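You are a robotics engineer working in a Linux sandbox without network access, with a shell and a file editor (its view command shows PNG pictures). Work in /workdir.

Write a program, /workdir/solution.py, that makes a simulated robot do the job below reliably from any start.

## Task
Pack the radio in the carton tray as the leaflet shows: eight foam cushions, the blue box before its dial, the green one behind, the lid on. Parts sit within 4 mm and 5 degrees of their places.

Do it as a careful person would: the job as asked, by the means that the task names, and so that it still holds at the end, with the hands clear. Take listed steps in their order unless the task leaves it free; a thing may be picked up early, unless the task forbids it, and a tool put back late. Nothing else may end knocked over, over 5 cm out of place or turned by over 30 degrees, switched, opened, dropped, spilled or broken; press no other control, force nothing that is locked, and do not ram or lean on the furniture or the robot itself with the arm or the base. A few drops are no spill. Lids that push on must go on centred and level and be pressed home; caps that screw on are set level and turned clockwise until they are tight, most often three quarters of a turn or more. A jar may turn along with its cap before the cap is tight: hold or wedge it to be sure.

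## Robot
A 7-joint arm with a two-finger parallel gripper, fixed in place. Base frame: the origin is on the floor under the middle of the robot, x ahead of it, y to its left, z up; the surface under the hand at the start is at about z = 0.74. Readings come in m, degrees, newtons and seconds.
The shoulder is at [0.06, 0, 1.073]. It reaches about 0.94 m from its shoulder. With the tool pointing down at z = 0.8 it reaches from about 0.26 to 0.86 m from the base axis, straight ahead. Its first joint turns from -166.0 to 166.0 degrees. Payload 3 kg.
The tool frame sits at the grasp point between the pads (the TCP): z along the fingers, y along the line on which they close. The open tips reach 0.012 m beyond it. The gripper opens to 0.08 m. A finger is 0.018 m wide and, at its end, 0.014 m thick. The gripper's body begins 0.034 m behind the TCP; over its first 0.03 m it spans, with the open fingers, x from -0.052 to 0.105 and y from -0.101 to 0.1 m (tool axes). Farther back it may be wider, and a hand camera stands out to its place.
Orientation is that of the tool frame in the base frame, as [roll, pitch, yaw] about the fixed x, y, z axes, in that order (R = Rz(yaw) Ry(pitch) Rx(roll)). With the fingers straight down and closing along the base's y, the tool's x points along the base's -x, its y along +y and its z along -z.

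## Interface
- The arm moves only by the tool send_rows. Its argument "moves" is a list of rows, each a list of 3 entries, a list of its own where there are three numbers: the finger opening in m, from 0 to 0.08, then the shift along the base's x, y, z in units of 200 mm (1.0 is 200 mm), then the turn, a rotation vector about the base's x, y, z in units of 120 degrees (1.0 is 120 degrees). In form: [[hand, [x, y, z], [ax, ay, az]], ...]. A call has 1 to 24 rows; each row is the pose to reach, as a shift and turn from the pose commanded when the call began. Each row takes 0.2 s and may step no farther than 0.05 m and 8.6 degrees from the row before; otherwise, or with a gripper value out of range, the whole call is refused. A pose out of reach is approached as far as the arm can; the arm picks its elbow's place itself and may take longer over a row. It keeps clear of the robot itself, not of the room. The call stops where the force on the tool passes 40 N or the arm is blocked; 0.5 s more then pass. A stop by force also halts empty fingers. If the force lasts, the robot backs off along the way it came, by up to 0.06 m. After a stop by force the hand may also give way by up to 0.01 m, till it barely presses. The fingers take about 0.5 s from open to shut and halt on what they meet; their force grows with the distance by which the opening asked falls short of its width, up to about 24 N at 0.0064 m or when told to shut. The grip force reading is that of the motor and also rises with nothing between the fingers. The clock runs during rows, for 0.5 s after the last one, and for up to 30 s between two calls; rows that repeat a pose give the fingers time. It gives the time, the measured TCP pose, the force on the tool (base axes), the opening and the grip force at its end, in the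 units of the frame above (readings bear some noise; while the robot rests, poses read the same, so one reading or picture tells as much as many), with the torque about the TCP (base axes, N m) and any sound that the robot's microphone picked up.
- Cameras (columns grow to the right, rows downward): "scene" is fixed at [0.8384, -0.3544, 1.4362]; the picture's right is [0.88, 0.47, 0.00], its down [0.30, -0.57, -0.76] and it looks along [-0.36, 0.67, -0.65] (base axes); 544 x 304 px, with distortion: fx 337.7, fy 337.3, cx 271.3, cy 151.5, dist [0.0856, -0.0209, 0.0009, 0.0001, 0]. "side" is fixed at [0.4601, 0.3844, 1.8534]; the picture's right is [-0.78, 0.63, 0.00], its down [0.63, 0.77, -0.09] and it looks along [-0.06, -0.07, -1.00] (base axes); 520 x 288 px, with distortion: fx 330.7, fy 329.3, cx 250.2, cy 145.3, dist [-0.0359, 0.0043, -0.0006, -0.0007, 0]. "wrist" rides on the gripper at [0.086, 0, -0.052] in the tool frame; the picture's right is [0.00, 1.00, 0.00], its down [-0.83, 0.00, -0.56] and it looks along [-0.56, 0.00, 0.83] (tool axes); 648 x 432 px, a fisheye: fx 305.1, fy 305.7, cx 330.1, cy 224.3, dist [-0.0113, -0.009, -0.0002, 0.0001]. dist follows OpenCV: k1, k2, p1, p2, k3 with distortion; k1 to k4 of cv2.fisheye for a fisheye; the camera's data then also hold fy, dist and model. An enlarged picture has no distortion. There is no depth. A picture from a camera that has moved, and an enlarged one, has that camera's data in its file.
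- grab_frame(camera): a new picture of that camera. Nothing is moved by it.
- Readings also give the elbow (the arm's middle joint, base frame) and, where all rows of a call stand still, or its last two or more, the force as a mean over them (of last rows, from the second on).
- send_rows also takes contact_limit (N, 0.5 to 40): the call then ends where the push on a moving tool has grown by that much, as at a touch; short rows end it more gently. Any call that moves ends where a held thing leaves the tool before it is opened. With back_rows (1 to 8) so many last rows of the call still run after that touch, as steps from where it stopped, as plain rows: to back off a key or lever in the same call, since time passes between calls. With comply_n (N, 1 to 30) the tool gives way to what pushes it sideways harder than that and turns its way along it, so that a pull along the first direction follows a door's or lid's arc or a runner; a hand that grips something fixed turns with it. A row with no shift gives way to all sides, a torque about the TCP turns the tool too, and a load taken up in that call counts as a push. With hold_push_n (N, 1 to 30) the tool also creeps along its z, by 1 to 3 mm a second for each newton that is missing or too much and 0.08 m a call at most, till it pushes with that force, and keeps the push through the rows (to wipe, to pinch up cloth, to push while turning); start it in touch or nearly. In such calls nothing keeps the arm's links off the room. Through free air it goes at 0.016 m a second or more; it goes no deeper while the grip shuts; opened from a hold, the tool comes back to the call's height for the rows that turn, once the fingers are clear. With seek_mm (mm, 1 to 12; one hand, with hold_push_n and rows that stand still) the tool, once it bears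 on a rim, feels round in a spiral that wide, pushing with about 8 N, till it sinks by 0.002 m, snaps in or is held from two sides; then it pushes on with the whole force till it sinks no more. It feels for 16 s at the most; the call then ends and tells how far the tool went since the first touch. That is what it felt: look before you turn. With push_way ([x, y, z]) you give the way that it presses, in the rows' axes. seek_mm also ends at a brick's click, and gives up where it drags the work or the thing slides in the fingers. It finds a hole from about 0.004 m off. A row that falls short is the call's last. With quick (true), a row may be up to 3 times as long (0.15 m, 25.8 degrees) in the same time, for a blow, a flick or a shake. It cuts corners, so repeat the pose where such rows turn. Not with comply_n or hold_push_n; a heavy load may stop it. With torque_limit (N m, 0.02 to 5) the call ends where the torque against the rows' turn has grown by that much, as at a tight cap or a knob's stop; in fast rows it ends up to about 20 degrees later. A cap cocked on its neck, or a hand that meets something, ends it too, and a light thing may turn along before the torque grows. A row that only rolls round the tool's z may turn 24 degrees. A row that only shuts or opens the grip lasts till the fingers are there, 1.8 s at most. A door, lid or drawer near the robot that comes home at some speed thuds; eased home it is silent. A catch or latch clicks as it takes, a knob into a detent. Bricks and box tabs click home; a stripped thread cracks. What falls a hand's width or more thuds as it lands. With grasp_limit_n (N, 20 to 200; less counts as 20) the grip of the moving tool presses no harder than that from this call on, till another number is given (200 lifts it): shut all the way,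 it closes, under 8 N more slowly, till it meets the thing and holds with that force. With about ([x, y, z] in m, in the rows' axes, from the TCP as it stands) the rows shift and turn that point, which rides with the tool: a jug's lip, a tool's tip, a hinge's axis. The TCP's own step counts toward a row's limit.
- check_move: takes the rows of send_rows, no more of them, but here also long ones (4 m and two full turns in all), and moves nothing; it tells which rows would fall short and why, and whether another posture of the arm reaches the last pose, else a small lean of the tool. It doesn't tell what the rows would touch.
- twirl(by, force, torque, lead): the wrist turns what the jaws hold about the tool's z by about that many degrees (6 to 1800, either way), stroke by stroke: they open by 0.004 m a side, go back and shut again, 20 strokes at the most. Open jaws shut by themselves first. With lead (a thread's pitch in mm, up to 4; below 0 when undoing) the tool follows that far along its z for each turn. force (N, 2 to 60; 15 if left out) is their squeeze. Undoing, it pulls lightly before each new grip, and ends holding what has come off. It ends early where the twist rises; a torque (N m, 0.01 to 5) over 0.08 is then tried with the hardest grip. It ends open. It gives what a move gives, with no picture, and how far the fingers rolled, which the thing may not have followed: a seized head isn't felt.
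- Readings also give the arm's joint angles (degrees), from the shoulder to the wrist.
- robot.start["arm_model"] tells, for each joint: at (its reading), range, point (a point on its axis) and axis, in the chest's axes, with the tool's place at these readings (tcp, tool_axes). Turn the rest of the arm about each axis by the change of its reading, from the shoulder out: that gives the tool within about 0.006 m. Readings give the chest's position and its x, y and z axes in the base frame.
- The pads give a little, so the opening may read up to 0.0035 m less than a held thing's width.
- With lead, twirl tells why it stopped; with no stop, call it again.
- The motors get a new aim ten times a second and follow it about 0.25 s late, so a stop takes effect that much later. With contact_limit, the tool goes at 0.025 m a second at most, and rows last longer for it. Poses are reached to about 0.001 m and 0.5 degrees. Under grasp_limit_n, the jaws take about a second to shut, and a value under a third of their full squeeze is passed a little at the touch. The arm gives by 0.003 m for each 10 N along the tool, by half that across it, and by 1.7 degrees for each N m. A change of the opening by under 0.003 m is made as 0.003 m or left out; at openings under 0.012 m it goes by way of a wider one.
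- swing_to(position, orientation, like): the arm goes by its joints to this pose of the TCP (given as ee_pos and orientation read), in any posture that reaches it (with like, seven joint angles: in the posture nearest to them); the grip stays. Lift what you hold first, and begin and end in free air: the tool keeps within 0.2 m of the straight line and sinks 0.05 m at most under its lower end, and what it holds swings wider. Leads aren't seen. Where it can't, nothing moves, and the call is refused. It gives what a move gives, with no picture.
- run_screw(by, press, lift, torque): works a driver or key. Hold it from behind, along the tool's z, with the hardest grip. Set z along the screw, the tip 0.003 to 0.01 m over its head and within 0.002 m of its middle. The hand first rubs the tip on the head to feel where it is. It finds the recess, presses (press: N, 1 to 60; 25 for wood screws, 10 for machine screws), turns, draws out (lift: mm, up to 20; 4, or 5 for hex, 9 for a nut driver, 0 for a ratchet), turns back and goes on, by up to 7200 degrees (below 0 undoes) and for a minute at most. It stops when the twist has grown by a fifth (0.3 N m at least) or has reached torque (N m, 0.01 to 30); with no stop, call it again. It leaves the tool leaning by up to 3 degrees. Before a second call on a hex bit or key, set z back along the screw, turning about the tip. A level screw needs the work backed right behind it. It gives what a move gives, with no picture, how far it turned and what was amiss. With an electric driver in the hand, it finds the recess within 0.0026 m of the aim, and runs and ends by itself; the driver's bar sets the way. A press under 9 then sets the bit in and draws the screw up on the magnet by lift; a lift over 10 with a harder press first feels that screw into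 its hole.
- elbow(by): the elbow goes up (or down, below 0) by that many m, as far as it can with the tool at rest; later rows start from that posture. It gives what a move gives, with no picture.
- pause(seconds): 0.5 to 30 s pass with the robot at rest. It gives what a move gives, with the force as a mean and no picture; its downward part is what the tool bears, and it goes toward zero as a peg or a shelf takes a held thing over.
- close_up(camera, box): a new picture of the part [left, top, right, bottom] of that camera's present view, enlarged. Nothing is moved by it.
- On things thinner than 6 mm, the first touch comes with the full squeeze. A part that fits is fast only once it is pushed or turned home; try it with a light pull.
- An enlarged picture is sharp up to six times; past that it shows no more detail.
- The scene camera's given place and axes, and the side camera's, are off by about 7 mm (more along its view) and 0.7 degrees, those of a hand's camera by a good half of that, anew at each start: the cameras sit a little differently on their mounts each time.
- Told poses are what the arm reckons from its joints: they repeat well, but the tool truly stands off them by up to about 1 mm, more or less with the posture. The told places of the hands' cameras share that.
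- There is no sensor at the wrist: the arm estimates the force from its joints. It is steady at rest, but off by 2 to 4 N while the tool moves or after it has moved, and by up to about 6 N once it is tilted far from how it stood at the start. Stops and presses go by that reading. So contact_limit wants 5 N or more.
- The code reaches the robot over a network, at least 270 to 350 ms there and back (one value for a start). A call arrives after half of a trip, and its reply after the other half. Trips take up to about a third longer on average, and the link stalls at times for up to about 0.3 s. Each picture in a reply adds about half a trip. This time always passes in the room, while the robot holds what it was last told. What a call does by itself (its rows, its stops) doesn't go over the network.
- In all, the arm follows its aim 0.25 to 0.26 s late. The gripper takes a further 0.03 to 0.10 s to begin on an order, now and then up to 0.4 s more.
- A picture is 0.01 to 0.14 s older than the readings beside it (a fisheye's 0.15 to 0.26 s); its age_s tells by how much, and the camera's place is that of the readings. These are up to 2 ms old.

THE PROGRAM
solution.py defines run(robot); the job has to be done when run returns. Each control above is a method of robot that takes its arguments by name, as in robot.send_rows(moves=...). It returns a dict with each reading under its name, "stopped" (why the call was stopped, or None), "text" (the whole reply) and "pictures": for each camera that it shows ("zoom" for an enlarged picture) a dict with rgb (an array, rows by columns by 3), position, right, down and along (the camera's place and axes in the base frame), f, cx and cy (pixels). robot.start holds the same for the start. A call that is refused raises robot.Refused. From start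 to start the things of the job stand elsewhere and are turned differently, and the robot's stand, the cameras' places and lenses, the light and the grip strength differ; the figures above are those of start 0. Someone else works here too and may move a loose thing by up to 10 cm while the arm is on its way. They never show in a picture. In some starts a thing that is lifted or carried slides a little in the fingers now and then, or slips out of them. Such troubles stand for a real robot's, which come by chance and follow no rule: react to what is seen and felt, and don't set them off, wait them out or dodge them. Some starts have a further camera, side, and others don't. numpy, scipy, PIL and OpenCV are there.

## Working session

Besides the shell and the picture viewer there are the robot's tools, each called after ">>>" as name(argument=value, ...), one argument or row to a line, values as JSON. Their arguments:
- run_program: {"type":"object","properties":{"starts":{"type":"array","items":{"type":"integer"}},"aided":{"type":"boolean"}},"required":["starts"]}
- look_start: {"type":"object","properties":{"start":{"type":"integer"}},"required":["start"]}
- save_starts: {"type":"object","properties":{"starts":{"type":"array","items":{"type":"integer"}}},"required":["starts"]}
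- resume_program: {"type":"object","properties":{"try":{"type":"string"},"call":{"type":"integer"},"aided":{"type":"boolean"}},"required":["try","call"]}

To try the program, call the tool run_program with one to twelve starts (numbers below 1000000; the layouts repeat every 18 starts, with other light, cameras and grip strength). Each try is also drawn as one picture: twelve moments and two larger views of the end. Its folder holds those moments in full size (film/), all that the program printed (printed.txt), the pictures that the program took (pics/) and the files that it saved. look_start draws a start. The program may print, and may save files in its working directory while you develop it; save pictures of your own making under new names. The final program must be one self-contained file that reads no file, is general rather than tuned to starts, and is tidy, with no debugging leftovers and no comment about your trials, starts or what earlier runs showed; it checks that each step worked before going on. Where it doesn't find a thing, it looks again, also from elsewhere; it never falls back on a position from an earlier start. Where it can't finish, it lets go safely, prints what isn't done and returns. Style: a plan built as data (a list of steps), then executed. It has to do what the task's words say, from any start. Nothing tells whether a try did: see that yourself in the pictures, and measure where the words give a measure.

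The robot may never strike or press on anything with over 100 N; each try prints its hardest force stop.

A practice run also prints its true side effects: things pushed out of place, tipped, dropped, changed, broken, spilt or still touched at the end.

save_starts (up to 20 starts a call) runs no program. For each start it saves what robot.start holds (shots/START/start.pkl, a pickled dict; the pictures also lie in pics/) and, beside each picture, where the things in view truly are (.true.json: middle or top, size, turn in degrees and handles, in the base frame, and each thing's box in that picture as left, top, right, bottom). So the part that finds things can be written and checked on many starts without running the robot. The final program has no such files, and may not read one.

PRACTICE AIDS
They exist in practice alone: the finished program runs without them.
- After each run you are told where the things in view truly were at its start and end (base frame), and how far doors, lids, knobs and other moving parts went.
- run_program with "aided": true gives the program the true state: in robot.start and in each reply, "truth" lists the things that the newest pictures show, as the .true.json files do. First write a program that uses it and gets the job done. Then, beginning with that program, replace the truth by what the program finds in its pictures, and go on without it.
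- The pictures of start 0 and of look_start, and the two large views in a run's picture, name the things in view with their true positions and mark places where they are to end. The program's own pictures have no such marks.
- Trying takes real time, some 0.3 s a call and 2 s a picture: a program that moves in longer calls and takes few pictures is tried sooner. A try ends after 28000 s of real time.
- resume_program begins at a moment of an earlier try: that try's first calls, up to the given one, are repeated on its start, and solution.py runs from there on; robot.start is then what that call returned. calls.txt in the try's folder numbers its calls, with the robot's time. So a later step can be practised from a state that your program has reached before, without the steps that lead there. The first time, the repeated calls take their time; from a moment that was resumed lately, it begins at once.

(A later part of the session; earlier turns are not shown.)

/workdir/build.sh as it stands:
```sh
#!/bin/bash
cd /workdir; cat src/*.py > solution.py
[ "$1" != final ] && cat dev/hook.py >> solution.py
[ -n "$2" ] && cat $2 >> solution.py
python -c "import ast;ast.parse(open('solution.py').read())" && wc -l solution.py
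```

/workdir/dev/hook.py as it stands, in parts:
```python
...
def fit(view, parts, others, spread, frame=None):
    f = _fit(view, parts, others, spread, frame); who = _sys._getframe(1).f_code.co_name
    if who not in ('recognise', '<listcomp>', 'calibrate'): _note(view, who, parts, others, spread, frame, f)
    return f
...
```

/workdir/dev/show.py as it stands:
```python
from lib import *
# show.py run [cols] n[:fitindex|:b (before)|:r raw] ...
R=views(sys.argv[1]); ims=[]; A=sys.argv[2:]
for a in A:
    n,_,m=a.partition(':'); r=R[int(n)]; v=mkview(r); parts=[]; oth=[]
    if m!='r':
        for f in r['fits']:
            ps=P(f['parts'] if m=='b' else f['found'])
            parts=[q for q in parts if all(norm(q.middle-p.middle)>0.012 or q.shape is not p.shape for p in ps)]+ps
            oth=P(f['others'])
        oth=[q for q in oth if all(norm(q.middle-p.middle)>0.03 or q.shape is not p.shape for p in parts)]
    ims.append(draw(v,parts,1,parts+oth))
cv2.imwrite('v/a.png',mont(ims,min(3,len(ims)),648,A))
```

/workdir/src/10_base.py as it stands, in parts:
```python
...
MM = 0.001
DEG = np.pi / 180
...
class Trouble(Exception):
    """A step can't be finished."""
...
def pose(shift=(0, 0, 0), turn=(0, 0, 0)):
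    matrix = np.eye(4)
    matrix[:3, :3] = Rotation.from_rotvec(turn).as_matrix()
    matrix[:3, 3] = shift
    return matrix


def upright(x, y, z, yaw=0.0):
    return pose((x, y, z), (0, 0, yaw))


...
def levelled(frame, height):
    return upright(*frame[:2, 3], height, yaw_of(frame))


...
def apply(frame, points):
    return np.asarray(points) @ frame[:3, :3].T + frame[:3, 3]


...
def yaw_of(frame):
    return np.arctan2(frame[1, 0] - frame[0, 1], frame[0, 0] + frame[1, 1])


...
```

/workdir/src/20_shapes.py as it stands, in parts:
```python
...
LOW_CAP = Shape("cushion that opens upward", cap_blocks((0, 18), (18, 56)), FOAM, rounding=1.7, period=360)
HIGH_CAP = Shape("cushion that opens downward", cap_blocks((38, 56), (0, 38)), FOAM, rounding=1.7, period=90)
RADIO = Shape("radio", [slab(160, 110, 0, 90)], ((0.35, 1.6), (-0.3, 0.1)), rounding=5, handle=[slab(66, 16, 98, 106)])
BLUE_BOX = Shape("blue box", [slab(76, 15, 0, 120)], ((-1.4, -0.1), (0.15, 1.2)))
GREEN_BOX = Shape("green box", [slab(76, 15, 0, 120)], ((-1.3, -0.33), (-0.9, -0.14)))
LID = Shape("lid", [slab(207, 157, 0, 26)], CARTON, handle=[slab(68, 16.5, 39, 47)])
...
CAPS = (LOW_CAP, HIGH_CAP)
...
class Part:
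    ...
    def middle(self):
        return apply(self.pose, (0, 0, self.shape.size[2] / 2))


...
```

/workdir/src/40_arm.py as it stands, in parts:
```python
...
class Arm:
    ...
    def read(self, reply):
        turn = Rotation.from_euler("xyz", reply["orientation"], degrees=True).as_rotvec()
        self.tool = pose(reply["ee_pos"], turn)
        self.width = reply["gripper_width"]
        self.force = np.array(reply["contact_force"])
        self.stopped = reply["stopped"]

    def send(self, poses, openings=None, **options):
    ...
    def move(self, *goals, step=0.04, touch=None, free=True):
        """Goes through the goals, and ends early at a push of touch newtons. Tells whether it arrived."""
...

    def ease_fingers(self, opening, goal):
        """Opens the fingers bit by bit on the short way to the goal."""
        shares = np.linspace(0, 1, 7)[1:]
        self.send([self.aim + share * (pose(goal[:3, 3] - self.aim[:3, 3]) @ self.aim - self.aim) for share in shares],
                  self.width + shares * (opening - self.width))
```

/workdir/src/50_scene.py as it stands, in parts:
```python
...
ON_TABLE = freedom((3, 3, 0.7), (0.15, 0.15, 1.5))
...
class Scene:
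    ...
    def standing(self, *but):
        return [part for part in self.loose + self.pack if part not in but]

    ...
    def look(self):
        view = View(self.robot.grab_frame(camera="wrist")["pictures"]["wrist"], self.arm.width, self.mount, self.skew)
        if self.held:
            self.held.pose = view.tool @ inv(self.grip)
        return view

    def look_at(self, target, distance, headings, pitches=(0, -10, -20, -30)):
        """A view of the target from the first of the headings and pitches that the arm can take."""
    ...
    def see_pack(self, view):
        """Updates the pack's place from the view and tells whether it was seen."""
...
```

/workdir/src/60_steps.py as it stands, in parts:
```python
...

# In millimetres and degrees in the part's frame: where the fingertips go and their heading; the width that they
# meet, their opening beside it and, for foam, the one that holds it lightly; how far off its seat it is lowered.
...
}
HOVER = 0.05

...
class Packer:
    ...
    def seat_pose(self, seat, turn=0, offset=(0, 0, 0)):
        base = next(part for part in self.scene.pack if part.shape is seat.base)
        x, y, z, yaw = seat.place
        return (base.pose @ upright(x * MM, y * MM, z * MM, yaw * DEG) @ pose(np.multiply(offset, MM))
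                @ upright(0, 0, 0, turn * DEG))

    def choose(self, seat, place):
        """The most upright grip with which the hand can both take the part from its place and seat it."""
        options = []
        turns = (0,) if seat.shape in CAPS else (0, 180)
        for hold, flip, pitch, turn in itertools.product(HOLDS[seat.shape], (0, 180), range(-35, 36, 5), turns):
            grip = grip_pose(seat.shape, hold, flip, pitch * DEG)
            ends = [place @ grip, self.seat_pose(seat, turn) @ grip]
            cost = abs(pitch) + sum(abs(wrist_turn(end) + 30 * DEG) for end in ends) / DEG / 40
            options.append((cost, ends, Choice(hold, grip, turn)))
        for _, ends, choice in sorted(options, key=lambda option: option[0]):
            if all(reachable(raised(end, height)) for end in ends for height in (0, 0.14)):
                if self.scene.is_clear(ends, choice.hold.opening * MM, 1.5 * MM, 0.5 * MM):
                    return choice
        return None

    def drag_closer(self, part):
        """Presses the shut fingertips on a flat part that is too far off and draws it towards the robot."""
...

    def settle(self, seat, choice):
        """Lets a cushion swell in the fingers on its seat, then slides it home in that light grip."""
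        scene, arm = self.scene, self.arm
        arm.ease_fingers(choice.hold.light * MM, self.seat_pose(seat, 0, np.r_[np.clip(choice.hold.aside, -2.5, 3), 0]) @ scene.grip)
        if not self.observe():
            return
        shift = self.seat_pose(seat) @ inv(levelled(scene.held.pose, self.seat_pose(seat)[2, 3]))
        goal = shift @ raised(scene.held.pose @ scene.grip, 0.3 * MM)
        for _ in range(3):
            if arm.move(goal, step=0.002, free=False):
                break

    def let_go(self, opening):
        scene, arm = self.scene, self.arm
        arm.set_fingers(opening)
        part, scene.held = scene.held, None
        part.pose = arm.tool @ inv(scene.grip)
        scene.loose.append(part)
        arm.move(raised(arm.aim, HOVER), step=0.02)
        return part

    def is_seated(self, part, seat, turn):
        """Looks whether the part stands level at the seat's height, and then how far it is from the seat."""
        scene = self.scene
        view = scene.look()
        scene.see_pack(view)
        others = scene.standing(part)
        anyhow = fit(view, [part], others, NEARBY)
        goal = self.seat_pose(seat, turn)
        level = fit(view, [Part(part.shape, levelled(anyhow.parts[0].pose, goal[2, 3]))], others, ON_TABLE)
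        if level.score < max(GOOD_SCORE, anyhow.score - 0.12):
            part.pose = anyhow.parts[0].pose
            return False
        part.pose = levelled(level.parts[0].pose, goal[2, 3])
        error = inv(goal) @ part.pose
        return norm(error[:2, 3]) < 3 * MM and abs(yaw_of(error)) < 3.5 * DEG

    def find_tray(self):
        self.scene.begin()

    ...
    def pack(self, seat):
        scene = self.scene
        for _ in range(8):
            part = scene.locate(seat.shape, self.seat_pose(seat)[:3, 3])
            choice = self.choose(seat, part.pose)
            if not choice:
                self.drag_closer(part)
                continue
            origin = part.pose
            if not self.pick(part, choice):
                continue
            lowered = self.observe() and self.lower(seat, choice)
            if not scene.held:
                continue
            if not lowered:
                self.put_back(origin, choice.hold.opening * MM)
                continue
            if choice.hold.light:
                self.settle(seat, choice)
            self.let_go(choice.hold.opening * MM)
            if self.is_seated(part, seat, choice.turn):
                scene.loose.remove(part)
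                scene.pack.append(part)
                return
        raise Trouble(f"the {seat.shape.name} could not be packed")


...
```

>>> run_program(
  starts=[0,7],
  aided=true,
)

```text
start 0: the program ran to its end; ended at 358 s after 172 calls; force stops 0; side effects: none; picture: runs/014_start0/film.png
truly, at the start (base frame, m): shallow carton tray middle [0.51, 0.381, 0.757], turned 83.0 degrees; foam cushion cap middle [0.125, 0.545, 0.777], turned -43.0 degrees; foam cushion cap middle [0.192, 0.483, 0.777], turned 47.0 degrees; foam cushion cap middle [0.26, 0.421, 0.777], turned 137.0 degrees; foam cushion cap middle [0.328, 0.494, 0.777], turned -133.0 degrees; foam cushion cap middle [0.26, 0.556, 0.777], turned 179.0 degrees; foam cushion cap middle [0.193, 0.619, 0.777], turned -87.0 degrees; foam cushion cap middle [0.328, 0.63, 0.777], turned 5.0 degrees; foam cushion cap middle [0.396, 0.567, 0.777], turned 91.0 degrees; red table radio middle [0.565, 0.143, 0.802], turned 37.0 degrees; blue lead box middle [0.682, 0.042, 0.811], turned 44.0 degrees; green aerial box middle [0.712, 0.01, 0.811], turned 44.0 degrees; carton lid with a handle middle [0.757, 0.224, 0.773], turned -46.0 degrees; board for foam cushions middle [0.274, 0.571, 0.744], turned -43.0 degrees; leaflet for the packed radio middle [0.694, 0.586, 0.873], turned -46.0 degrees
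truly, at the end (base frame, m): shallow carton tray middle [0.508, 0.379, 0.757], turned 82.0 degrees; foam cushion cap middle [0.454, 0.315, 0.772], turned -8.0 degrees; foam cushion cap middle [0.473, 0.455, 0.772], turned -98.0 degrees; foam cushion cap middle [0.563, 0.442, 0.772], turned 172.0 degrees; foam cushion cap middle [0.544, 0.302, 0.772], turned 82.0 degrees; foam cushion cap middle [0.26, 0.556, 0.777], turned 154.0 degrees; foam cushion cap middle [0.193, 0.619, 0.777], turned -45.0 degrees; foam cushion cap middle [0.328, 0.63, 0.777], turned 5.0 degrees; foam cushion cap middle [0.396, 0.567, 0.777], turned 53.0 degrees; red table radio middle [0.509, 0.378, 0.815], turned 82.0 degrees; blue lead box middle [0.574, 0.368, 0.804], turned 82.0 degrees; green aerial box middle [0.712, 0.01, 0.811], turned 44.0 degrees; carton lid with a handle middle [0.757, 0.224, 0.773], turned -46.0 degrees; board for the radio middle [0.71, 0.165, 0.755], turned -46.0 degrees; leaflet for the packed radio middle [0.694, 0.586, 0.873], turned -46.0 degrees; board for foam cushions middle [0.274, 0.571, 0.744], turned -43.0 degrees
Stopped because the blue box is out of reach. Not done: blue box, green box, high cushion 1, high cushion 2, high cushion 3, high cushion 4, lid

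start 7: the program ran to its end; ended at 484 s after 220 calls; force stops 0; side effects: none; picture: runs/014_start7/film.png
truly, at the start (base frame, m): shallow carton tray middle [0.612, 0.395, 0.757], turned 29.0 degrees; foam cushion cap middle [0.258, 0.552, 0.777], turned -37.0 degrees; foam cushion cap middle [0.332, 0.496, 0.777], turned 53.0 degrees; foam cushion cap middle [0.405, 0.441, 0.777], turned 143.0 degrees; foam cushion cap middle [0.465, 0.52, 0.777], turned -127.0 degrees; foam cushion cap middle [0.392, 0.576, 0.777], turned -175.0 degrees; foam cushion cap middle [0.319, 0.631, 0.777], turned -81.0 degrees; foam cushion cap middle [0.452, 0.655, 0.777], turned 11.0 degrees; foam cushion cap middle [0.526, 0.6, 0.777], turned 97.0 degrees; red table radio middle [0.766, 0.1, 0.802], turned -50.0 degrees; blue lead box middle [0.842, 0.01, 0.811], turned 40.0 degrees; green aerial box middle [0.87, -0.024, 0.811], turned 40.0 degrees; carton lid with a handle middle [0.927, 0.187, 0.773], turned -50.0 degrees
truly, at the end (base frame, m): shallow carton tray middle [0.605, 0.392, 0.757], turned 29.0 degrees; foam cushion cap middle [0.521, 0.398, 0.772], turned -61.0 degrees; foam cushion cap middle [0.645, 0.467, 0.772], turned -151.0 degrees; foam cushion cap middle [0.565, 0.318, 0.772], turned 29.0 degrees; foam cushion cap middle [0.689, 0.387, 0.772], turned 119.0 degrees; foam cushion cap middle [0.392, 0.576, 0.777], turned -106.0 degrees; foam cushion cap middle [0.319, 0.631, 0.777], turned -43.0 degrees; foam cushion cap middle [0.452, 0.655, 0.777], turned 3.0 degrees; foam cushion cap middle [0.526, 0.6, 0.777], turned 50.0 degrees; red table radio middle [0.605, 0.393, 0.815], turned 29.0 degrees; blue lead box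 middle [0.639, 0.321, 0.806], turned 27.0 degrees; green aerial box middle [0.87, -0.024, 0.811], turned 40.0 degrees; carton lid with a handle middle [0.927, 0.187, 0.773], turned -50.0 degrees
Stopped because no blue box is to be seen. Not done: blue box, green box, high cushion 1, high cushion 2, high cushion 3, high cushion 4, lid
```

```bash
cd /workdir && for s in 0 7; do grep -n "SEATED" runs/014_start$s/log.txt | cut -c1-150; awk '/CHOOSE blue/{f=1} f' runs/014_start$s/log.txt | cut -c1-170 | head -32; done
```

```text
21:[49 132s] SEATED low True [0.5 0.1 0. ][ 0.   0.  -0.2]
38:[68 166s] SEATED low True [0.4 1.3 0. ][0.  0.  0.2]
55:[88 203s] SEATED low False [-0.5  4.9  0. ][0.  0.  0.3]
72:[107 235s] SEATED low True [2.4 0.7 0. ][0.  0.  0.3]
89:[126 269s] SEATED low True [0.8 0.1 0. ][0. 0. 0.]
106:[146 303s] SEATED radio True [-0.7 -0.7  0. ][0.  0.  0.2]
125:[170 353s] SEATED blue box False [-22.2  -0.4   0. ][ 0.   0.  -2.2]
[153 323s] CHOOSE blue box (0, -64.5, -18, 0) (0, 'head -5 pitch 0')
[155 327s]   v53 pick blue boxx1 0.93/89 moved [0.3 0.4 0.5][ 0.  -0.2  0.4] vs [ 0.8 -0.3 -0.1] yaw -0.2 tilt 0.1/0
[158 332s] fingers 0 -> 13.6 F [-1.3  0.7 -0.9]
[160 334s]   v54 see_held blue boxx1 0.92/80 moved [ 0.2 -0.2 -0.7][-0.5  0.1  0. ]1 
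[160 334s]   v54 see_pack trayx6 0.71/285 moved [ 0.2  1.5 -0.1][0.1 0.  0.2]0 vs [-1.1 -0.3 -0.3] yaw 0.5 tilt 0.1/0
[162 339s]   v55 see_held blue boxx1 0.91/80 moved [-0.  -0.   0.1][ 0. -0. -0.]0 
[162 339s]   v55 see_pack trayx6 0.85/228 moved [-0.9 -2.1  0.1][ 0.   0.  -0.2]0 vs [ 0.9 -1.5 -0.1] yaw 0.2 tilt 0.0/0
[165 346s]   v56 see_held blue boxx1 0.88/73 moved [ 0.2  0.  -0.2][ 0.  -0.  -0.1]0 
[165 346s]   v56 see_pack trayx6 0.81/252 moved [ 0.3 -0.   0.7][0.1 0.1 0.1]0 vs [ 0.9 -1.2  0.5] yaw 0.3 tilt 0.1/0
[167 350s] send_rows STOP row 2: touch [573.7 368.9 865.2] F [-1.8, -0.4, 1.7] w 0.0133 []
[167 350s] lower True [-0.4 -0.3  1. ][ 0.   0.1 -0.2] [-1.8 -0.4  1.7]
[168 352s] fingers 27 -> 27.4 F [-1.7 -0.2  1.9]
[170 353s]   v57 see_pack trayx6 0.82/262 moved [0.1 0.2 0.1][ 0.1  0.1 -0. ]0 vs [ 0.8 -1.1 -0.1] yaw 0.3 tilt 0.1/0
[170 353s]   v57 is_seated blue boxx1 0.65/64 moved [-19.1  -2.7   4.4][-1.8 -2.7 -1.1] vs [ -2.3 -21.7   5. ] yaw -0.8 tilt 3.2/0
[170 353s]   v57 is_seated blue boxx1 0.69/62 moved [-2.6  2.7 -0.1][-0.1 -0.  -0.9] vs [ -3.2 -21.4  -0.4] yaw -1.7 tilt 0.1/0
[170 353s] SEATED blue box False [-22.2  -0.4   0. ][ 0.   0.  -2.2]
[172 358s]   v58 inspect blue boxx1 0.87/50 moved [21.7  1.6 -2.2][1.3 0.3 1.9] vs [ 0.4  0.4 -2.5] yaw 0.2 tilt 1.3/0
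[172 358s] CHOOSE blue box (0, -64.5, -18, 0) None
[172 358s] END real 305 cpu 46
24:[52 130s] SEATED low True [0.2 0.1 0. ][ 0.  0. -0.]
40:[72 167s] SEATED low True [0.2 1.7 0. ][0.  0.  0.1]
62:[100 220s] SEATED low True [0.2 0.2 0. ][ 0.   0.  -0.2]
79:[120 255s] SEATED low True [0.8 0.1 0. ][ 0.   0.  -0.9]
93:[136 284s] SEATED radio True [-0.3  0.3  0. ][0. 0. 0.]
112:[161 333s] SEATED blue box False [ 3.9 -1.2  0. ][0.  0.  0.1]
[144 304s] CHOOSE blue box (0, -64.5, -18, 0) (0, 'head -4 pitch 0')
[146 308s]   v51 pick blue boxx1 0.94/89 moved [-1.1  4.2  0.7][ 1.5  0.3 -1.2] vs [ 0.4  0.6 -1.2] yaw 0.7 tilt 1.0/0
[149 313s] fingers 0 -> 13.8 F [-1.5  0.6  0. ]
[151 314s]   v52 see_held blue boxx1 0.92/79 moved [ 1.   0.  -1.8][-0.   0.8 -0.1]0 
[151 314s]   v52 see_pack trayx6 0.76/105 moved [-1.1  2.7  0.4][ 0. -0. -1.]-0 vs [-2.5  1.4  0.2] yaw -0.5 tilt 0.0/0
[153 320s]   v53 see_held blue boxx1 0.91/79 moved [-0.2 -0.   0. ][-0.1  0.1 -0. ]1 
[153 320s]   v53 see_pack trayx6 0.84/234 moved [ 1.1 -1.9 -0.3][-0.  -0.1  0.7]-0 vs [-0.6  0.3 -0.5] yaw 0.2 tilt 0.1/0
[156 326s]   v54 see_held blue boxx1 0.86/73 moved [ 0.7  0.  -0.6][-0.   0.5 -0.1]0 
[156 326s]   v54 see_pack trayx6 0.83/232 moved [0.4 0.1 0.3][-0.   0.   0.1]-0 vs [-0.4  0.6  0.1] yaw 0.3 tilt 0.0/0
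[158 330s] send_rows STOP row 2: touch [640.8 338.  863.7] F [-0.2, 1.5, 1.1] w 0.0134 []
[158 330s] lower True [ 0.1 -0.8  1.7][-0.2  0.1  0. ] [-0.2  1.5  1.1]
[159 332s] fingers 27 -> 27.5 F [-0.1  1.7 -0.2]
[161 333s]   v55 see_pack trayx6 0.84/239 moved [-0.1 -0.   0.1][0. 0. 0.]-0 vs [-0.4  0.5 -0.1] yaw 0.3 tilt 0.0/0
[161 333s]   v55 is_seated blue boxx1 0.87/82 moved [ 5.9 -0.5 -3.6][ 0.2 -1.4  0. ] vs [ 2.   1.4 -2.3] yaw 0.4 tilt 1.2/0
[161 333s]   v55 is_seated blue boxx1 0.84/80 moved [-1.7  0.  -1.4][-0.1  0.   0. ] vs [ 1.5  1.2 -1.7] yaw 0.4 tilt 0.1/0
[161 333s] SEATED blue box False [ 3.9 -1.2  0. ][0.  0.  0.1]
[163 337s]   v56 inspect blue boxx1 0.83/93 moved [-1.4  0.9 -1.6][-0.3 -0.2 -0.3] vs [-0.4  1.3 -1.9] yaw 0.1 tilt 0.3/0
[163 337s] CHOOSE blue box (0, -64.5, -18, 0) None
[165 344s] send_rows STOP row 1: touch [640.7 347.5 875.3] F [-1.1, 0.4, 0.6] w 0.0 []
[167 349s] DRAGGED [613.4 240.5 742.1] [-1.9 -0.1 -0.7]
[169 353s]   v57 inspect blue boxx1 0.00/129 moved [12.6  0.8  2. ][ 0.5  1.6 10.4] vs [-13.6 -73.1  -1.9] yaw 12.5 tilt 1.4/21
[171 356s] discover [('lid', [926, 179]), ('high', [323, 626]), ('high', [396, 570]), ('high', [528, 593]), ('high', [454, 648]), ('green box', [869, -28])] missing ['blu
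[186 388s] discover [('lid', [926, 179]), ('high', [323, 626]), ('high', [396, 570]), ('high', [528, 593]), ('high', [454, 648]), ('green box', [869, -28]), ('blue box', 
[189 401s]   v66 inspect blue boxx1 0.27/129 moved [-13.2   0.9   4. ][ 2.  -0.2  5.7] vs [ -2.7 -26.2   0.8] yaw 3.4 tilt 2.0/21
[191 406s] discover [('lid', [926, 179]), ('high', [323, 626]), ('high', [396, 570]), ('high', [528, 593]), ('high', [454, 648]), ('green box', [869, -28])] missing ['blu
[205 441s] discover [('lid', [926, 179]), ('high', [323, 626]), ('high', [396, 570]), ('high', [528, 593]), ('high', [454, 648]), ('green box', [869, -28])] missing ['blu
[215 468s] discover [('lid', [926, 179]), ('high', [323, 626]), ('high', [396, 570]), ('high', [528, 593]), ('high', [454, 648]), ('green box', [869, -28]), ('blue box', 
[218 480s]   v79 inspect blue boxx1 0.03/114 moved [13.7 25.8 -6. ][-1.8 -0.8  6. ] vs [ 3.2 14.9 -7.5] yaw 1.3 tilt 1.9/21
[220 483s] discover [('lid', [926, 179]), ('high', [323, 626]), ('high', [396, 570]), ('high', [528, 593]), ('high', [454, 648]), ('green box', [869, -28])] missing ['blu
[220 483s] END real 381 cpu 66
```

```bash
cd /workdir && sed -n 39,58p runs/014_start0/log.txt | cut -c1-170; echo; sed -n 26,62p runs/014_start7/log.txt | cut -c1-170
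```

```text
[70 171s]   v26 inspect lowx1 0.74/158 moved [-1.6 -3.2  7.5][ 0.  -0.1 -1.1] vs [ 1.3 -0.7 -0.2] yaw -0.0 tilt 0.3/0
[70 171s] CHOOSE low (71.3, 46.3, 3.7, 180) (90, 'head 15 pitch 0')
[72 175s]   v27 pick lowx1 0.81/128 moved [ 0.3  0.7 -0.3][0.1 0.4 0.6] vs [ 1.1  0.2 -0.5] yaw 0.5 tilt 0.2/0
[75 180s] fingers 0 -> 10.1 F [-1.   0.2  0.6]
[77 182s]   v28 see_held lowx1 0.77/106 moved [ 0.2 -0.7 -4.6][-0.2 -2.   0.6]-2 
[77 182s]   v28 see_pack trayx3 0.00/0 moved [0. 0. 0.][0. 0. 0.]0 vs [ 1.  -1.1 -0.2] yaw -0.4 tilt 0.0/0
[80 190s]   v29 see_held lowx1 0.76/106 moved [-1.7 -0.1  1.9][-0.2  1.5 -0. ]-0 
[80 190s]   v29 see_pack trayx3 0.76/314 moved [ 0.4 -0.9  0.9][-0.   0.1  0. ]-0 vs [ 1.9 -0.9  0.7] yaw -0.4 tilt 0.1/0
[82 194s] send_rows STOP row 2: touch [487.4 471.9 793.2] F [-0.4, 0.7, 0.5] w 0.0083 []
[82 194s] lower True [1.7 3.3 2. ][-0.2  0.1 -0. ] [-0.4  0.7  0.5]
[84 197s]   v30 see_held lowx1 0.42/77 moved [-2.3 -1.7 -2. ][ 0.3 -0.1 -0.8]-0 
[84 197s]   v30 see_pack trayx3 0.70/175 moved [0.2 0.6 1. ][-0.1  0.2  0.1]-0 vs [ 1.3 -0.6  0.8] yaw -0.3 tilt 0.2/0
[86 201s] fingers 30 -> 29.7 F [-0.8  0.  -0.7]
[88 203s]   v31 see_pack trayx3 0.77/405 moved [-0.4 -0.5  0.1][-0.1 -0.1  0. ]0 vs [ 1.8 -1.1 -0.1] yaw -0.3 tilt 0.1/0
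[88 203s]   v31 is_seated lowx1 0.81/98 moved [-0.3  5.   0.6][ 0.1 -0.1  0.5] vs [ 0.8 -0.5  0.4] yaw -0.0 tilt 0.0/0
[88 203s]   v31 is_seated lowx1 0.81/98 moved [-0.   0.   0.6][0. 0. 0.] vs [ 0.8 -0.5  0.3] yaw -0.0 tilt 0.0/0
[88 203s] SEATED low False [-0.5  4.9  0. ][0.  0.  0.3]
[90 207s]   v32 inspect lowx1 0.72/156 moved [ 0.3 -0.5  0.8][ 0.4  0.5 -0.1] vs [ 0.1 -0.9  0.5] yaw -0.1 tilt 0.7/0
[90 207s] CHOOSE low (71.3, 46.3, 3.7, 180) (0, 'head -11 pitch 0')
[92 211s]   v33 pick lowx1 0.81/137 moved [-0.5  0.3 -0.9][-0.3 -0.2 -0. ] vs [ 0.6 -0.4 -0.3] yaw -0.1 tilt 0.4/0

[54 134s] CHOOSE low (71.3, -46.3, 3.7, 90) (90, 'head 47 pitch 0')
[57 142s]   v22 pick lowx1 0.83/152 moved [ 0.1 -0.4 -0. ][-0.3 -0.6  0.1] vs [-0.7  0.3 -0.2] yaw 0.1 tilt 0.0/0
[60 147s] fingers 0 -> 8.8 F [-1.7 -0.8  0.6]
[62 148s]   v23 see_held lowx1 0.76/99 moved [-4.2  0.   4.1][ 0.   3.7 -0.4]-3 
[62 148s]   v23 see_pack trayx2 0.93/42 moved [ 1.7 -0.3  0. ][-0.  -0.   0.3]-0 vs [ 0.   1.  -0.2] yaw 0.4 tilt 0.0/0
[64 154s]   v24 see_held lowx1 0.79/90 moved [ 5.7  0.2 -5.2][ 0.2 -3.2 -0.4]3 
[64 154s]   v24 see_pack trayx2 0.86/152 moved [-0.4 -1.1  0.3][0.1 0.  0. ]0 vs [-1.4 -0.7  0.1] yaw 0.2 tilt 0.1/0
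[66 158s] lower True [1.9 2.6 1.4][0.1 0.2 0.2] [-2.7  1.7  5.7]
[68 162s]   v25 see_held lowx1 0.75/81 moved [-2.4 -0.2 -0.2][-0.2  1.3  0.2]-1 
[68 162s]   v25 see_pack trayx2 0.87/99 moved [0.6 0.2 0.5][ 0.  -0.  -0.1]0 vs [-1.  -0.3  0.3] yaw 0.1 tilt 0.1/0
[70 166s] fingers 30 -> 29.9 F [-1.8  0.5  0.9]
[72 167s]   v26 see_pack trayx2 0.88/122 moved [-0.4 -0.2  0.4][ 0.1 -0.   0. ]-0 vs [-1.3 -0.6  0.2] yaw 0.1 tilt 0.1/0
[72 167s]   v26 is_seated lowx1 0.79/128 moved [0.  2.1 0.8][-1.8  0.  -0.1] vs [-1.1 -0.1 -0.1] yaw 0.2 tilt 0.6/0
[72 167s]   v26 is_seated lowx1 0.78/128 moved [-0.   0.2  0.1][-0.1  0.   0. ] vs [-1.  -0.  -0.2] yaw 0.3 tilt 0.1/0
[72 167s] SEATED low True [0.2 1.7 0. ][0.  0.  0.1]
[74 172s]   v27 inspect lowx1 0.75/158 moved [2.2 6.4 2.9][ 0.5 -0.4  0.9] vs [-1.2  0.  -0.1] yaw 0.4 tilt 0.7/0
[74 172s] CHOOSE low (71.3, 46.3, 3.7, 180) (0, 'head -51 pitch 0')
[76 176s]   v28 pick lowx1 0.15/130 moved [ 2.7 -1.  -0.5][-0.   0.1  2. ] vs [-47.8   2.6  -0.6] yaw 6.4 tilt 0.6/0
[78 180s]   v29 inspect highx1 0.08/149 moved [-16.1  10.9  -5.3][  3.9  -1.1 -90.6] vs [-68.8  -7.1  -5.5] yaw 3.8 tilt 4.3/0
[80 183s] discover [('radio', [766, 92]), ('lid', [926, 179]), ('low', [259, 548]), ('high', [323, 626]), ('high', [396, 570]), ('high', [528, 593]), ('blue box', [839, 4
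[82 189s]   v31 inspect lowx1 0.72/160 moved [-1.5  0.2  3. ][ 0.5 -0.3  0.1] vs [-0.9  0.3 -0.6] yaw 0.2 tilt 0.7/0
[82 189s] CHOOSE low (71.3, 46.3, 3.7, 180) (0, 'head -51 pitch 0')
[84 193s]   v32 pick lowx1 0.84/130 moved [-0.4 -0.6  1. ][-0.3  0.4  0.4] vs [-0.7 -0.2  0.4] yaw 0.6 tilt 0.2/0
[87 198s] fingers 0 -> 8.3 F [-0.8  0.5 -0.5]
[89 200s]   v33 see_held lowx1 0.71/107 moved [-1.6  0.4 -0.8][ 1.1 -0.2 -0.6]2 
[89 200s]   v33 see_pack trayx3 0.77/241 moved [2.9 0.9 0.1][ 0.  -0.1  0. ]-0 vs [ 0.8  1.6 -0.1] yaw 0.2 tilt 0.1/0
[92 207s]   v34 see_held lowx1 0.81/107 moved [ 1.5  0.2 -2.1][ 0.7 -1.2 -0.1]0 
[92 207s]   v34 see_pack trayx3 0.79/321 moved [-2.1 -0.6  0.5][-0.3 -0.  -0. ]-0 vs [-0.7 -0.   0.3] yaw 0.1 tilt 0.3/0
[94 212s] send_rows STOP row 2: touch [629.7 478.7 793.7] F [-0.8, 2.7, -1.8] w 0.0078 []
[94 212s] lower True [2.9 1.4 3.6][ 0.1  0.1 -0.1] [-0.8  2.7 -1.8]
[96 215s]   v35 see_held lowx1 0.75/66 moved [-2.2 -0.3 -1.5][-1.  -1.6  0.2]-1 
[96 215s]   v35 see_pack trayx3 0.82/206 moved [0.2 0.1 1. ][-0.2  0.1 -0. ]-0 vs [-0.7  0.1  0.8] yaw 0.1 tilt 0.2/0
[98 219s] fingers 30 -> 30.2 F [-0.4  0.3 -1.8]
[100 220s]   v36 see_pack trayx3 0.80/318 moved [1.2 0.1 0.6][-0.1 -0.1 -0. ]-0 vs [-0.6 -0.2  0.4] yaw 0.1 tilt 0.1/0
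[100 220s]   v36 is_seated lowx1 0.87/96 moved [-0.6 -0.1 -0.7][-1.2  1.2 -0.3] vs [-0.9  0.7  0.3] yaw -0.1 tilt 0.3/0
[100 220s]   v36 is_seated lowx1 0.87/96 moved [-0.1  0.1  0.5][-0.  -0.1  0. ] vs [-0.9  0.7  0.2] yaw -0.1 tilt 0.1/0
[100 220s] SEATED low True [0.2 0.2 0. ][ 0.   0.  -0.2]
```

```bash
cd /workdir && python dev/show.py 014_start0 27 28 29 30:b 30:r 31
```

```text
(no output)
```

View /workdir/v/a.png

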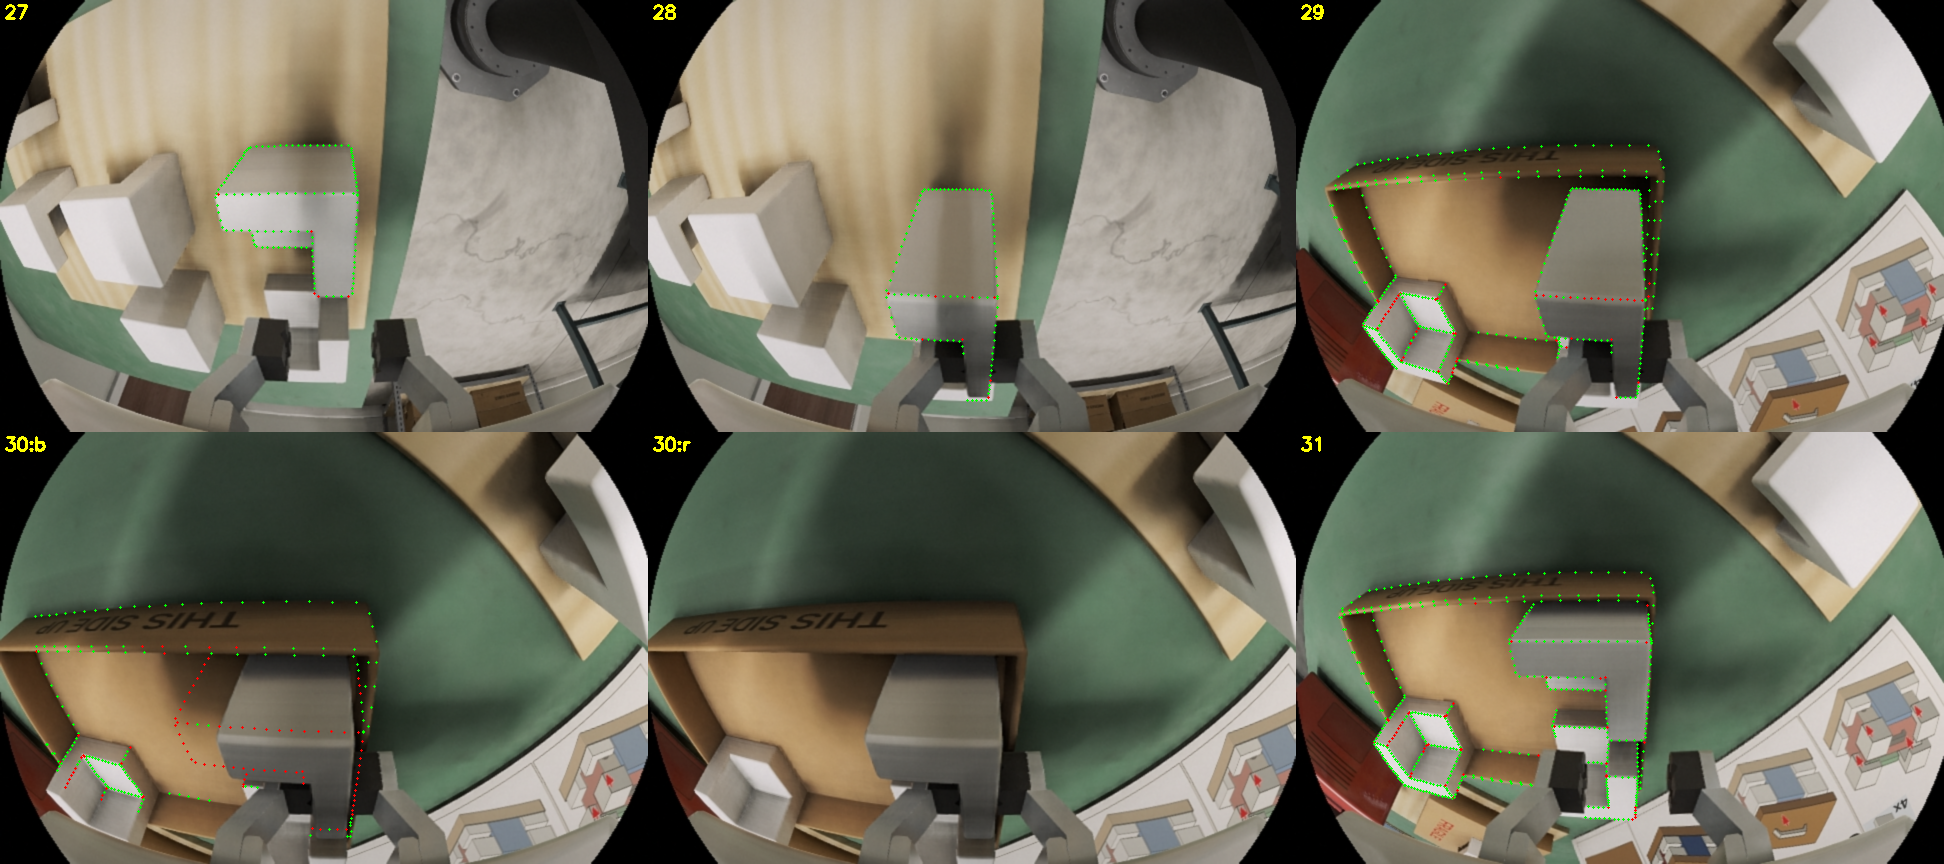

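```bash
cd /workdir && python - <<'E'
p='src/60_steps.py'; s=open(p).read()
old=s[s.index("# In millimetres and degrees in the part's"):s.index("HOVER = 0.05")]
new='''# In millimetres and degrees in the part's frame: where the fingertips go and their heading, the width that they
# meet and their opening beside it. A cushion is lowered aside of its seat and then slid home against its walls.
Hold = namedtuple("Hold", "tips heading width opening aside home", defaults=[(0, 0), (0, 0)])
HOLDS = {
    LOW_CAP: [Hold((10, -19, 38), 0, 18, 32, (3.5, 0), (-2, -2)), Hold((-19, 10, 38), 90, 18, 32, (0, 3.5), (-2, -2))],
    HIGH_CAP: [Hold((2, 0, 41), 0, 56, 68, (-3.5, -8.5), (1.5, 1)), Hold((0, 2, 41), 90, 56, 68, (-8.5, -3.5), (1, 1.5))],
    RADIO: [Hold((0, 0, 93), 0, 16, 34)],
    BLUE_BOX: [Hold((0, 0, 109), 0, 15, 27), Hold((0, 0, 112), 0, 15, 27)],
    GREEN_BOX: [Hold((0, 0, 109), 0, 15, 27), Hold((0, 0, 112), 0, 15, 27)],
    LID: [Hold((0, 0, 31), 0, 16.5, 36)],
}
'''
s=s.replace(old,new)
old=s[s.index("    def settle(self"):s.index("    def let_go")]
new='''    def settle(self, seat, choice):
        """Slides a cushion home. One that hangs over the radio is kept against it while the foam swells."""
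        scene, arm = self.scene, self.arm
        home = self.seat_pose(seat, 0, (*choice.hold.home, 0)) @ scene.grip
        home[2, 3] = arm.aim[2, 3]
        if seat.shape is LOW_CAP:
            arm.move(home, step=0.002, free=False)
            return
        inward = apply(upright(0, 0, 0, yaw_of(self.seat_pose(seat))), (0, 1, 0) if choice.hold.heading == 0 else (1, 0, 0))
        widths = np.arange(arm.width, 51 * MM, 3.2 * MM)
        poses = [pose(-inward * 10 * MM * (1 - width / (56 * MM))) @ home for width in widths]
        arm.move(poses[0], step=0.002, free=False)
        arm.send(np.repeat(poses[1:], 3, axis=0), np.repeat(widths[1:], 3))

'''
s=s.replace(old,new)
old=s[s.index("    def is_seated(self"):s.index("    def find_tray")]
new='''    def views_of(self, part):
        """The view from where the hand is, then views from outside the pack towards its middle."""
        yield self.scene.look()
        inward = np.arctan2(*(self.scene.pack[0].middle - part.middle)[1::-1])
        for turns in ((25, -25, 50, -50), (-35, 35, 0, 70, -70)):
            view = self.scene.look_at(part.middle, 0.24, inward + np.multiply(turns, DEG))
            if view:
                yield view

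    def is_seated(self, part, seat, turn):
        """Whether the part is seen to stand level on its seat."""
        scene = self.scene
        for view in self.views_of(part):
            if scene.see_pack(view):
                goal = self.seat_pose(seat, turn)
                found = fit(view, [Part(part.shape, levelled(part.pose, goal[2, 3]))], scene.standing(part), ON_TABLE)
                error = inv(goal) @ found.parts[0].pose
                if found.score > 0.65 and norm(error[:2, 3]) < 3 * MM and abs(yaw_of(error)) < 3.5 * DEG:
                    part.pose = levelled(found.parts[0].pose, goal[2, 3])
                    return True
        return False

'''
s=s.replace(old,new)
s=s.replace("            if choice.hold.light:\n","            if seat.shape in CAPS:\n")
s=s.replace('''            if not choice:
                self.drag_closer(part)''','''            if not choice:
                if seat.shape is not LID:
                    raise Trouble(f"the {part.shape.name} can't be gripped where it is")
                self.drag_closer(part)''')
s=s.replace("cost = abs(pitch) + sum","cost = abs(pitch) + 10 * hold.tips[2] + sum")
open(p,'w').write(s)
p='src/40_arm.py'; s=open(p).read()
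s=s[:s.index("\n    def ease_fingers")]+"\n\n"
open(p,'w').write(s)
E
./build.sh
```

```text
1044 solution.py
```

>>> run_program(
  starts=[0,7],
  aided=true,
)

```text
start 0: the program ran to its end; ended at 864 s after 447 calls; force stops 0; side effects: none; picture: runs/015_start0/film.png
truly, at the start (base frame, m): shallow carton tray middle [0.51, 0.381, 0.757], turned 83.0 degrees; foam cushion cap middle [0.125, 0.545, 0.777], turned -43.0 degrees; foam cushion cap middle [0.192, 0.483, 0.777], turned 47.0 degrees; foam cushion cap middle [0.26, 0.421, 0.777], turned 137.0 degrees; foam cushion cap middle [0.328, 0.494, 0.777], turned -133.0 degrees; foam cushion cap middle [0.26, 0.556, 0.777], turned 179.0 degrees; foam cushion cap middle [0.193, 0.619, 0.777], turned -87.0 degrees; foam cushion cap middle [0.328, 0.63, 0.777], turned 5.0 degrees; foam cushion cap middle [0.396, 0.567, 0.777], turned 91.0 degrees; red table radio middle [0.565, 0.143, 0.802], turned 37.0 degrees; blue lead box middle [0.682, 0.042, 0.811], turned 44.0 degrees; green aerial box middle [0.712, 0.01, 0.811], turned 44.0 degrees; carton lid with a handle middle [0.757, 0.224, 0.773], turned -46.0 degrees; board for foam cushions middle [0.274, 0.571, 0.744], turned -43.0 degrees; leaflet for the packed radio middle [0.694, 0.586, 0.873], turned -46.0 degrees
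truly, at the end (base frame, m): shallow carton tray middle [0.511, 0.375, 0.757], turned 84.0 degrees; foam cushion cap middle [0.458, 0.309, 0.772], turned -6.0 degrees; foam cushion cap middle [0.472, 0.45, 0.772], turned -96.0 degrees; foam cushion cap middle [0.564, 0.441, 0.772], turned 174.0 degrees; foam cushion cap middle [0.549, 0.3, 0.772], turned 84.0 degrees; foam cushion cap middle [0.436, 0.512, 0.774], turned -88.0 degrees; foam cushion cap middle [0.275, 0.328, 0.768], turned 39.0 degrees; foam cushion cap middle [0.6, 0.514, 0.78], turned -48.0 degrees; foam cushion cap middle [0.56, 0.028, 0.77], turned -26.0 degrees; red table radio middle [0.511, 0.375, 0.815], turned 85.0 degrees; blue lead box middle [0.576, 0.367, 0.804], turned 85.0 degrees; green aerial box middle [0.448, 0.382, 0.804], turned 84.0 degrees; carton lid with a handle middle [0.511, 0.381, 0.87], turned 89.0 degrees; leaflet for the packed radio middle [0.694, 0.586, 0.873], turned -46.0 degrees; board for the radio middle [0.71, 0.165, 0.755], turned -46.0 degrees; board for foam cushions middle [0.274, 0.571, 0.744], turned -43.0 degrees

start 7: the program ran to its end; ended at 838 s after 448 calls; force stops 0; side effects: cushion on the floor; picture: runs/015_start7/film.png
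truly, at the start (base frame, m): shallow carton tray middle [0.612, 0.395, 0.757], turned 29.0 degrees; foam cushion cap middle [0.258, 0.552, 0.777], turned -37.0 degrees; foam cushion cap middle [0.332, 0.496, 0.777], turned 53.0 degrees; foam cushion cap middle [0.405, 0.441, 0.777], turned 143.0 degrees; foam cushion cap middle [0.465, 0.52, 0.777], turned -127.0 degrees; foam cushion cap middle [0.392, 0.576, 0.777], turned -175.0 degrees; foam cushion cap middle [0.319, 0.631, 0.777], turned -81.0 degrees; foam cushion cap middle [0.452, 0.655, 0.777], turned 11.0 degrees; foam cushion cap middle [0.526, 0.6, 0.777], turned 97.0 degrees; red table radio middle [0.766, 0.1, 0.802], turned -50.0 degrees; blue lead box middle [0.842, 0.01, 0.811], turned 40.0 degrees; green aerial box middle [0.87, -0.024, 0.811], turned 40.0 degrees; carton lid with a handle middle [0.927, 0.187, 0.773], turned -50.0 degrees
truly, at the end (base frame, m): shallow carton tray middle [0.614, 0.396, 0.757], turned 29.0 degrees; foam cushion cap middle [0.53, 0.402, 0.772], turned -61.0 degrees; foam cushion cap middle [0.654, 0.471, 0.772], turned -151.0 degrees; foam cushion cap middle [0.574, 0.321, 0.772], turned 29.0 degrees; foam cushion cap middle [0.698, 0.39, 0.772], turned 119.0 degrees; foam cushion cap middle [0.831, 0.417, 0.768], turned 151.0 degrees; foam cushion cap middle [0.332, 0.081, 0.028], turned 106.0 degrees; foam cushion cap middle [0.72, 0.507, 0.768], turned -83.0 degrees; foam cushion cap middle [0.528, 0.271, 0.768], turned 20.0 degrees; red table radio middle [0.615, 0.396, 0.815], turned 29.0 degrees; blue lead box middle [0.648, 0.341, 0.804], turned 29.0 degrees; green aerial box middle [0.586, 0.454, 0.804], turned 29.0 degrees; carton lid with a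 handle middle [0.614, 0.394, 0.87], turned 29.0 degrees; leaflet for the packed radio middle [0.858, 0.57, 0.873], turned -45.0 degrees; board for foam cushions middle [0.404, 0.592, 0.744], turned -37.0 degrees; board for the radio middle [0.877, 0.131, 0.755], turned -50.0 degrees
Stopped because the lid could not be packed. Not done: lid
```

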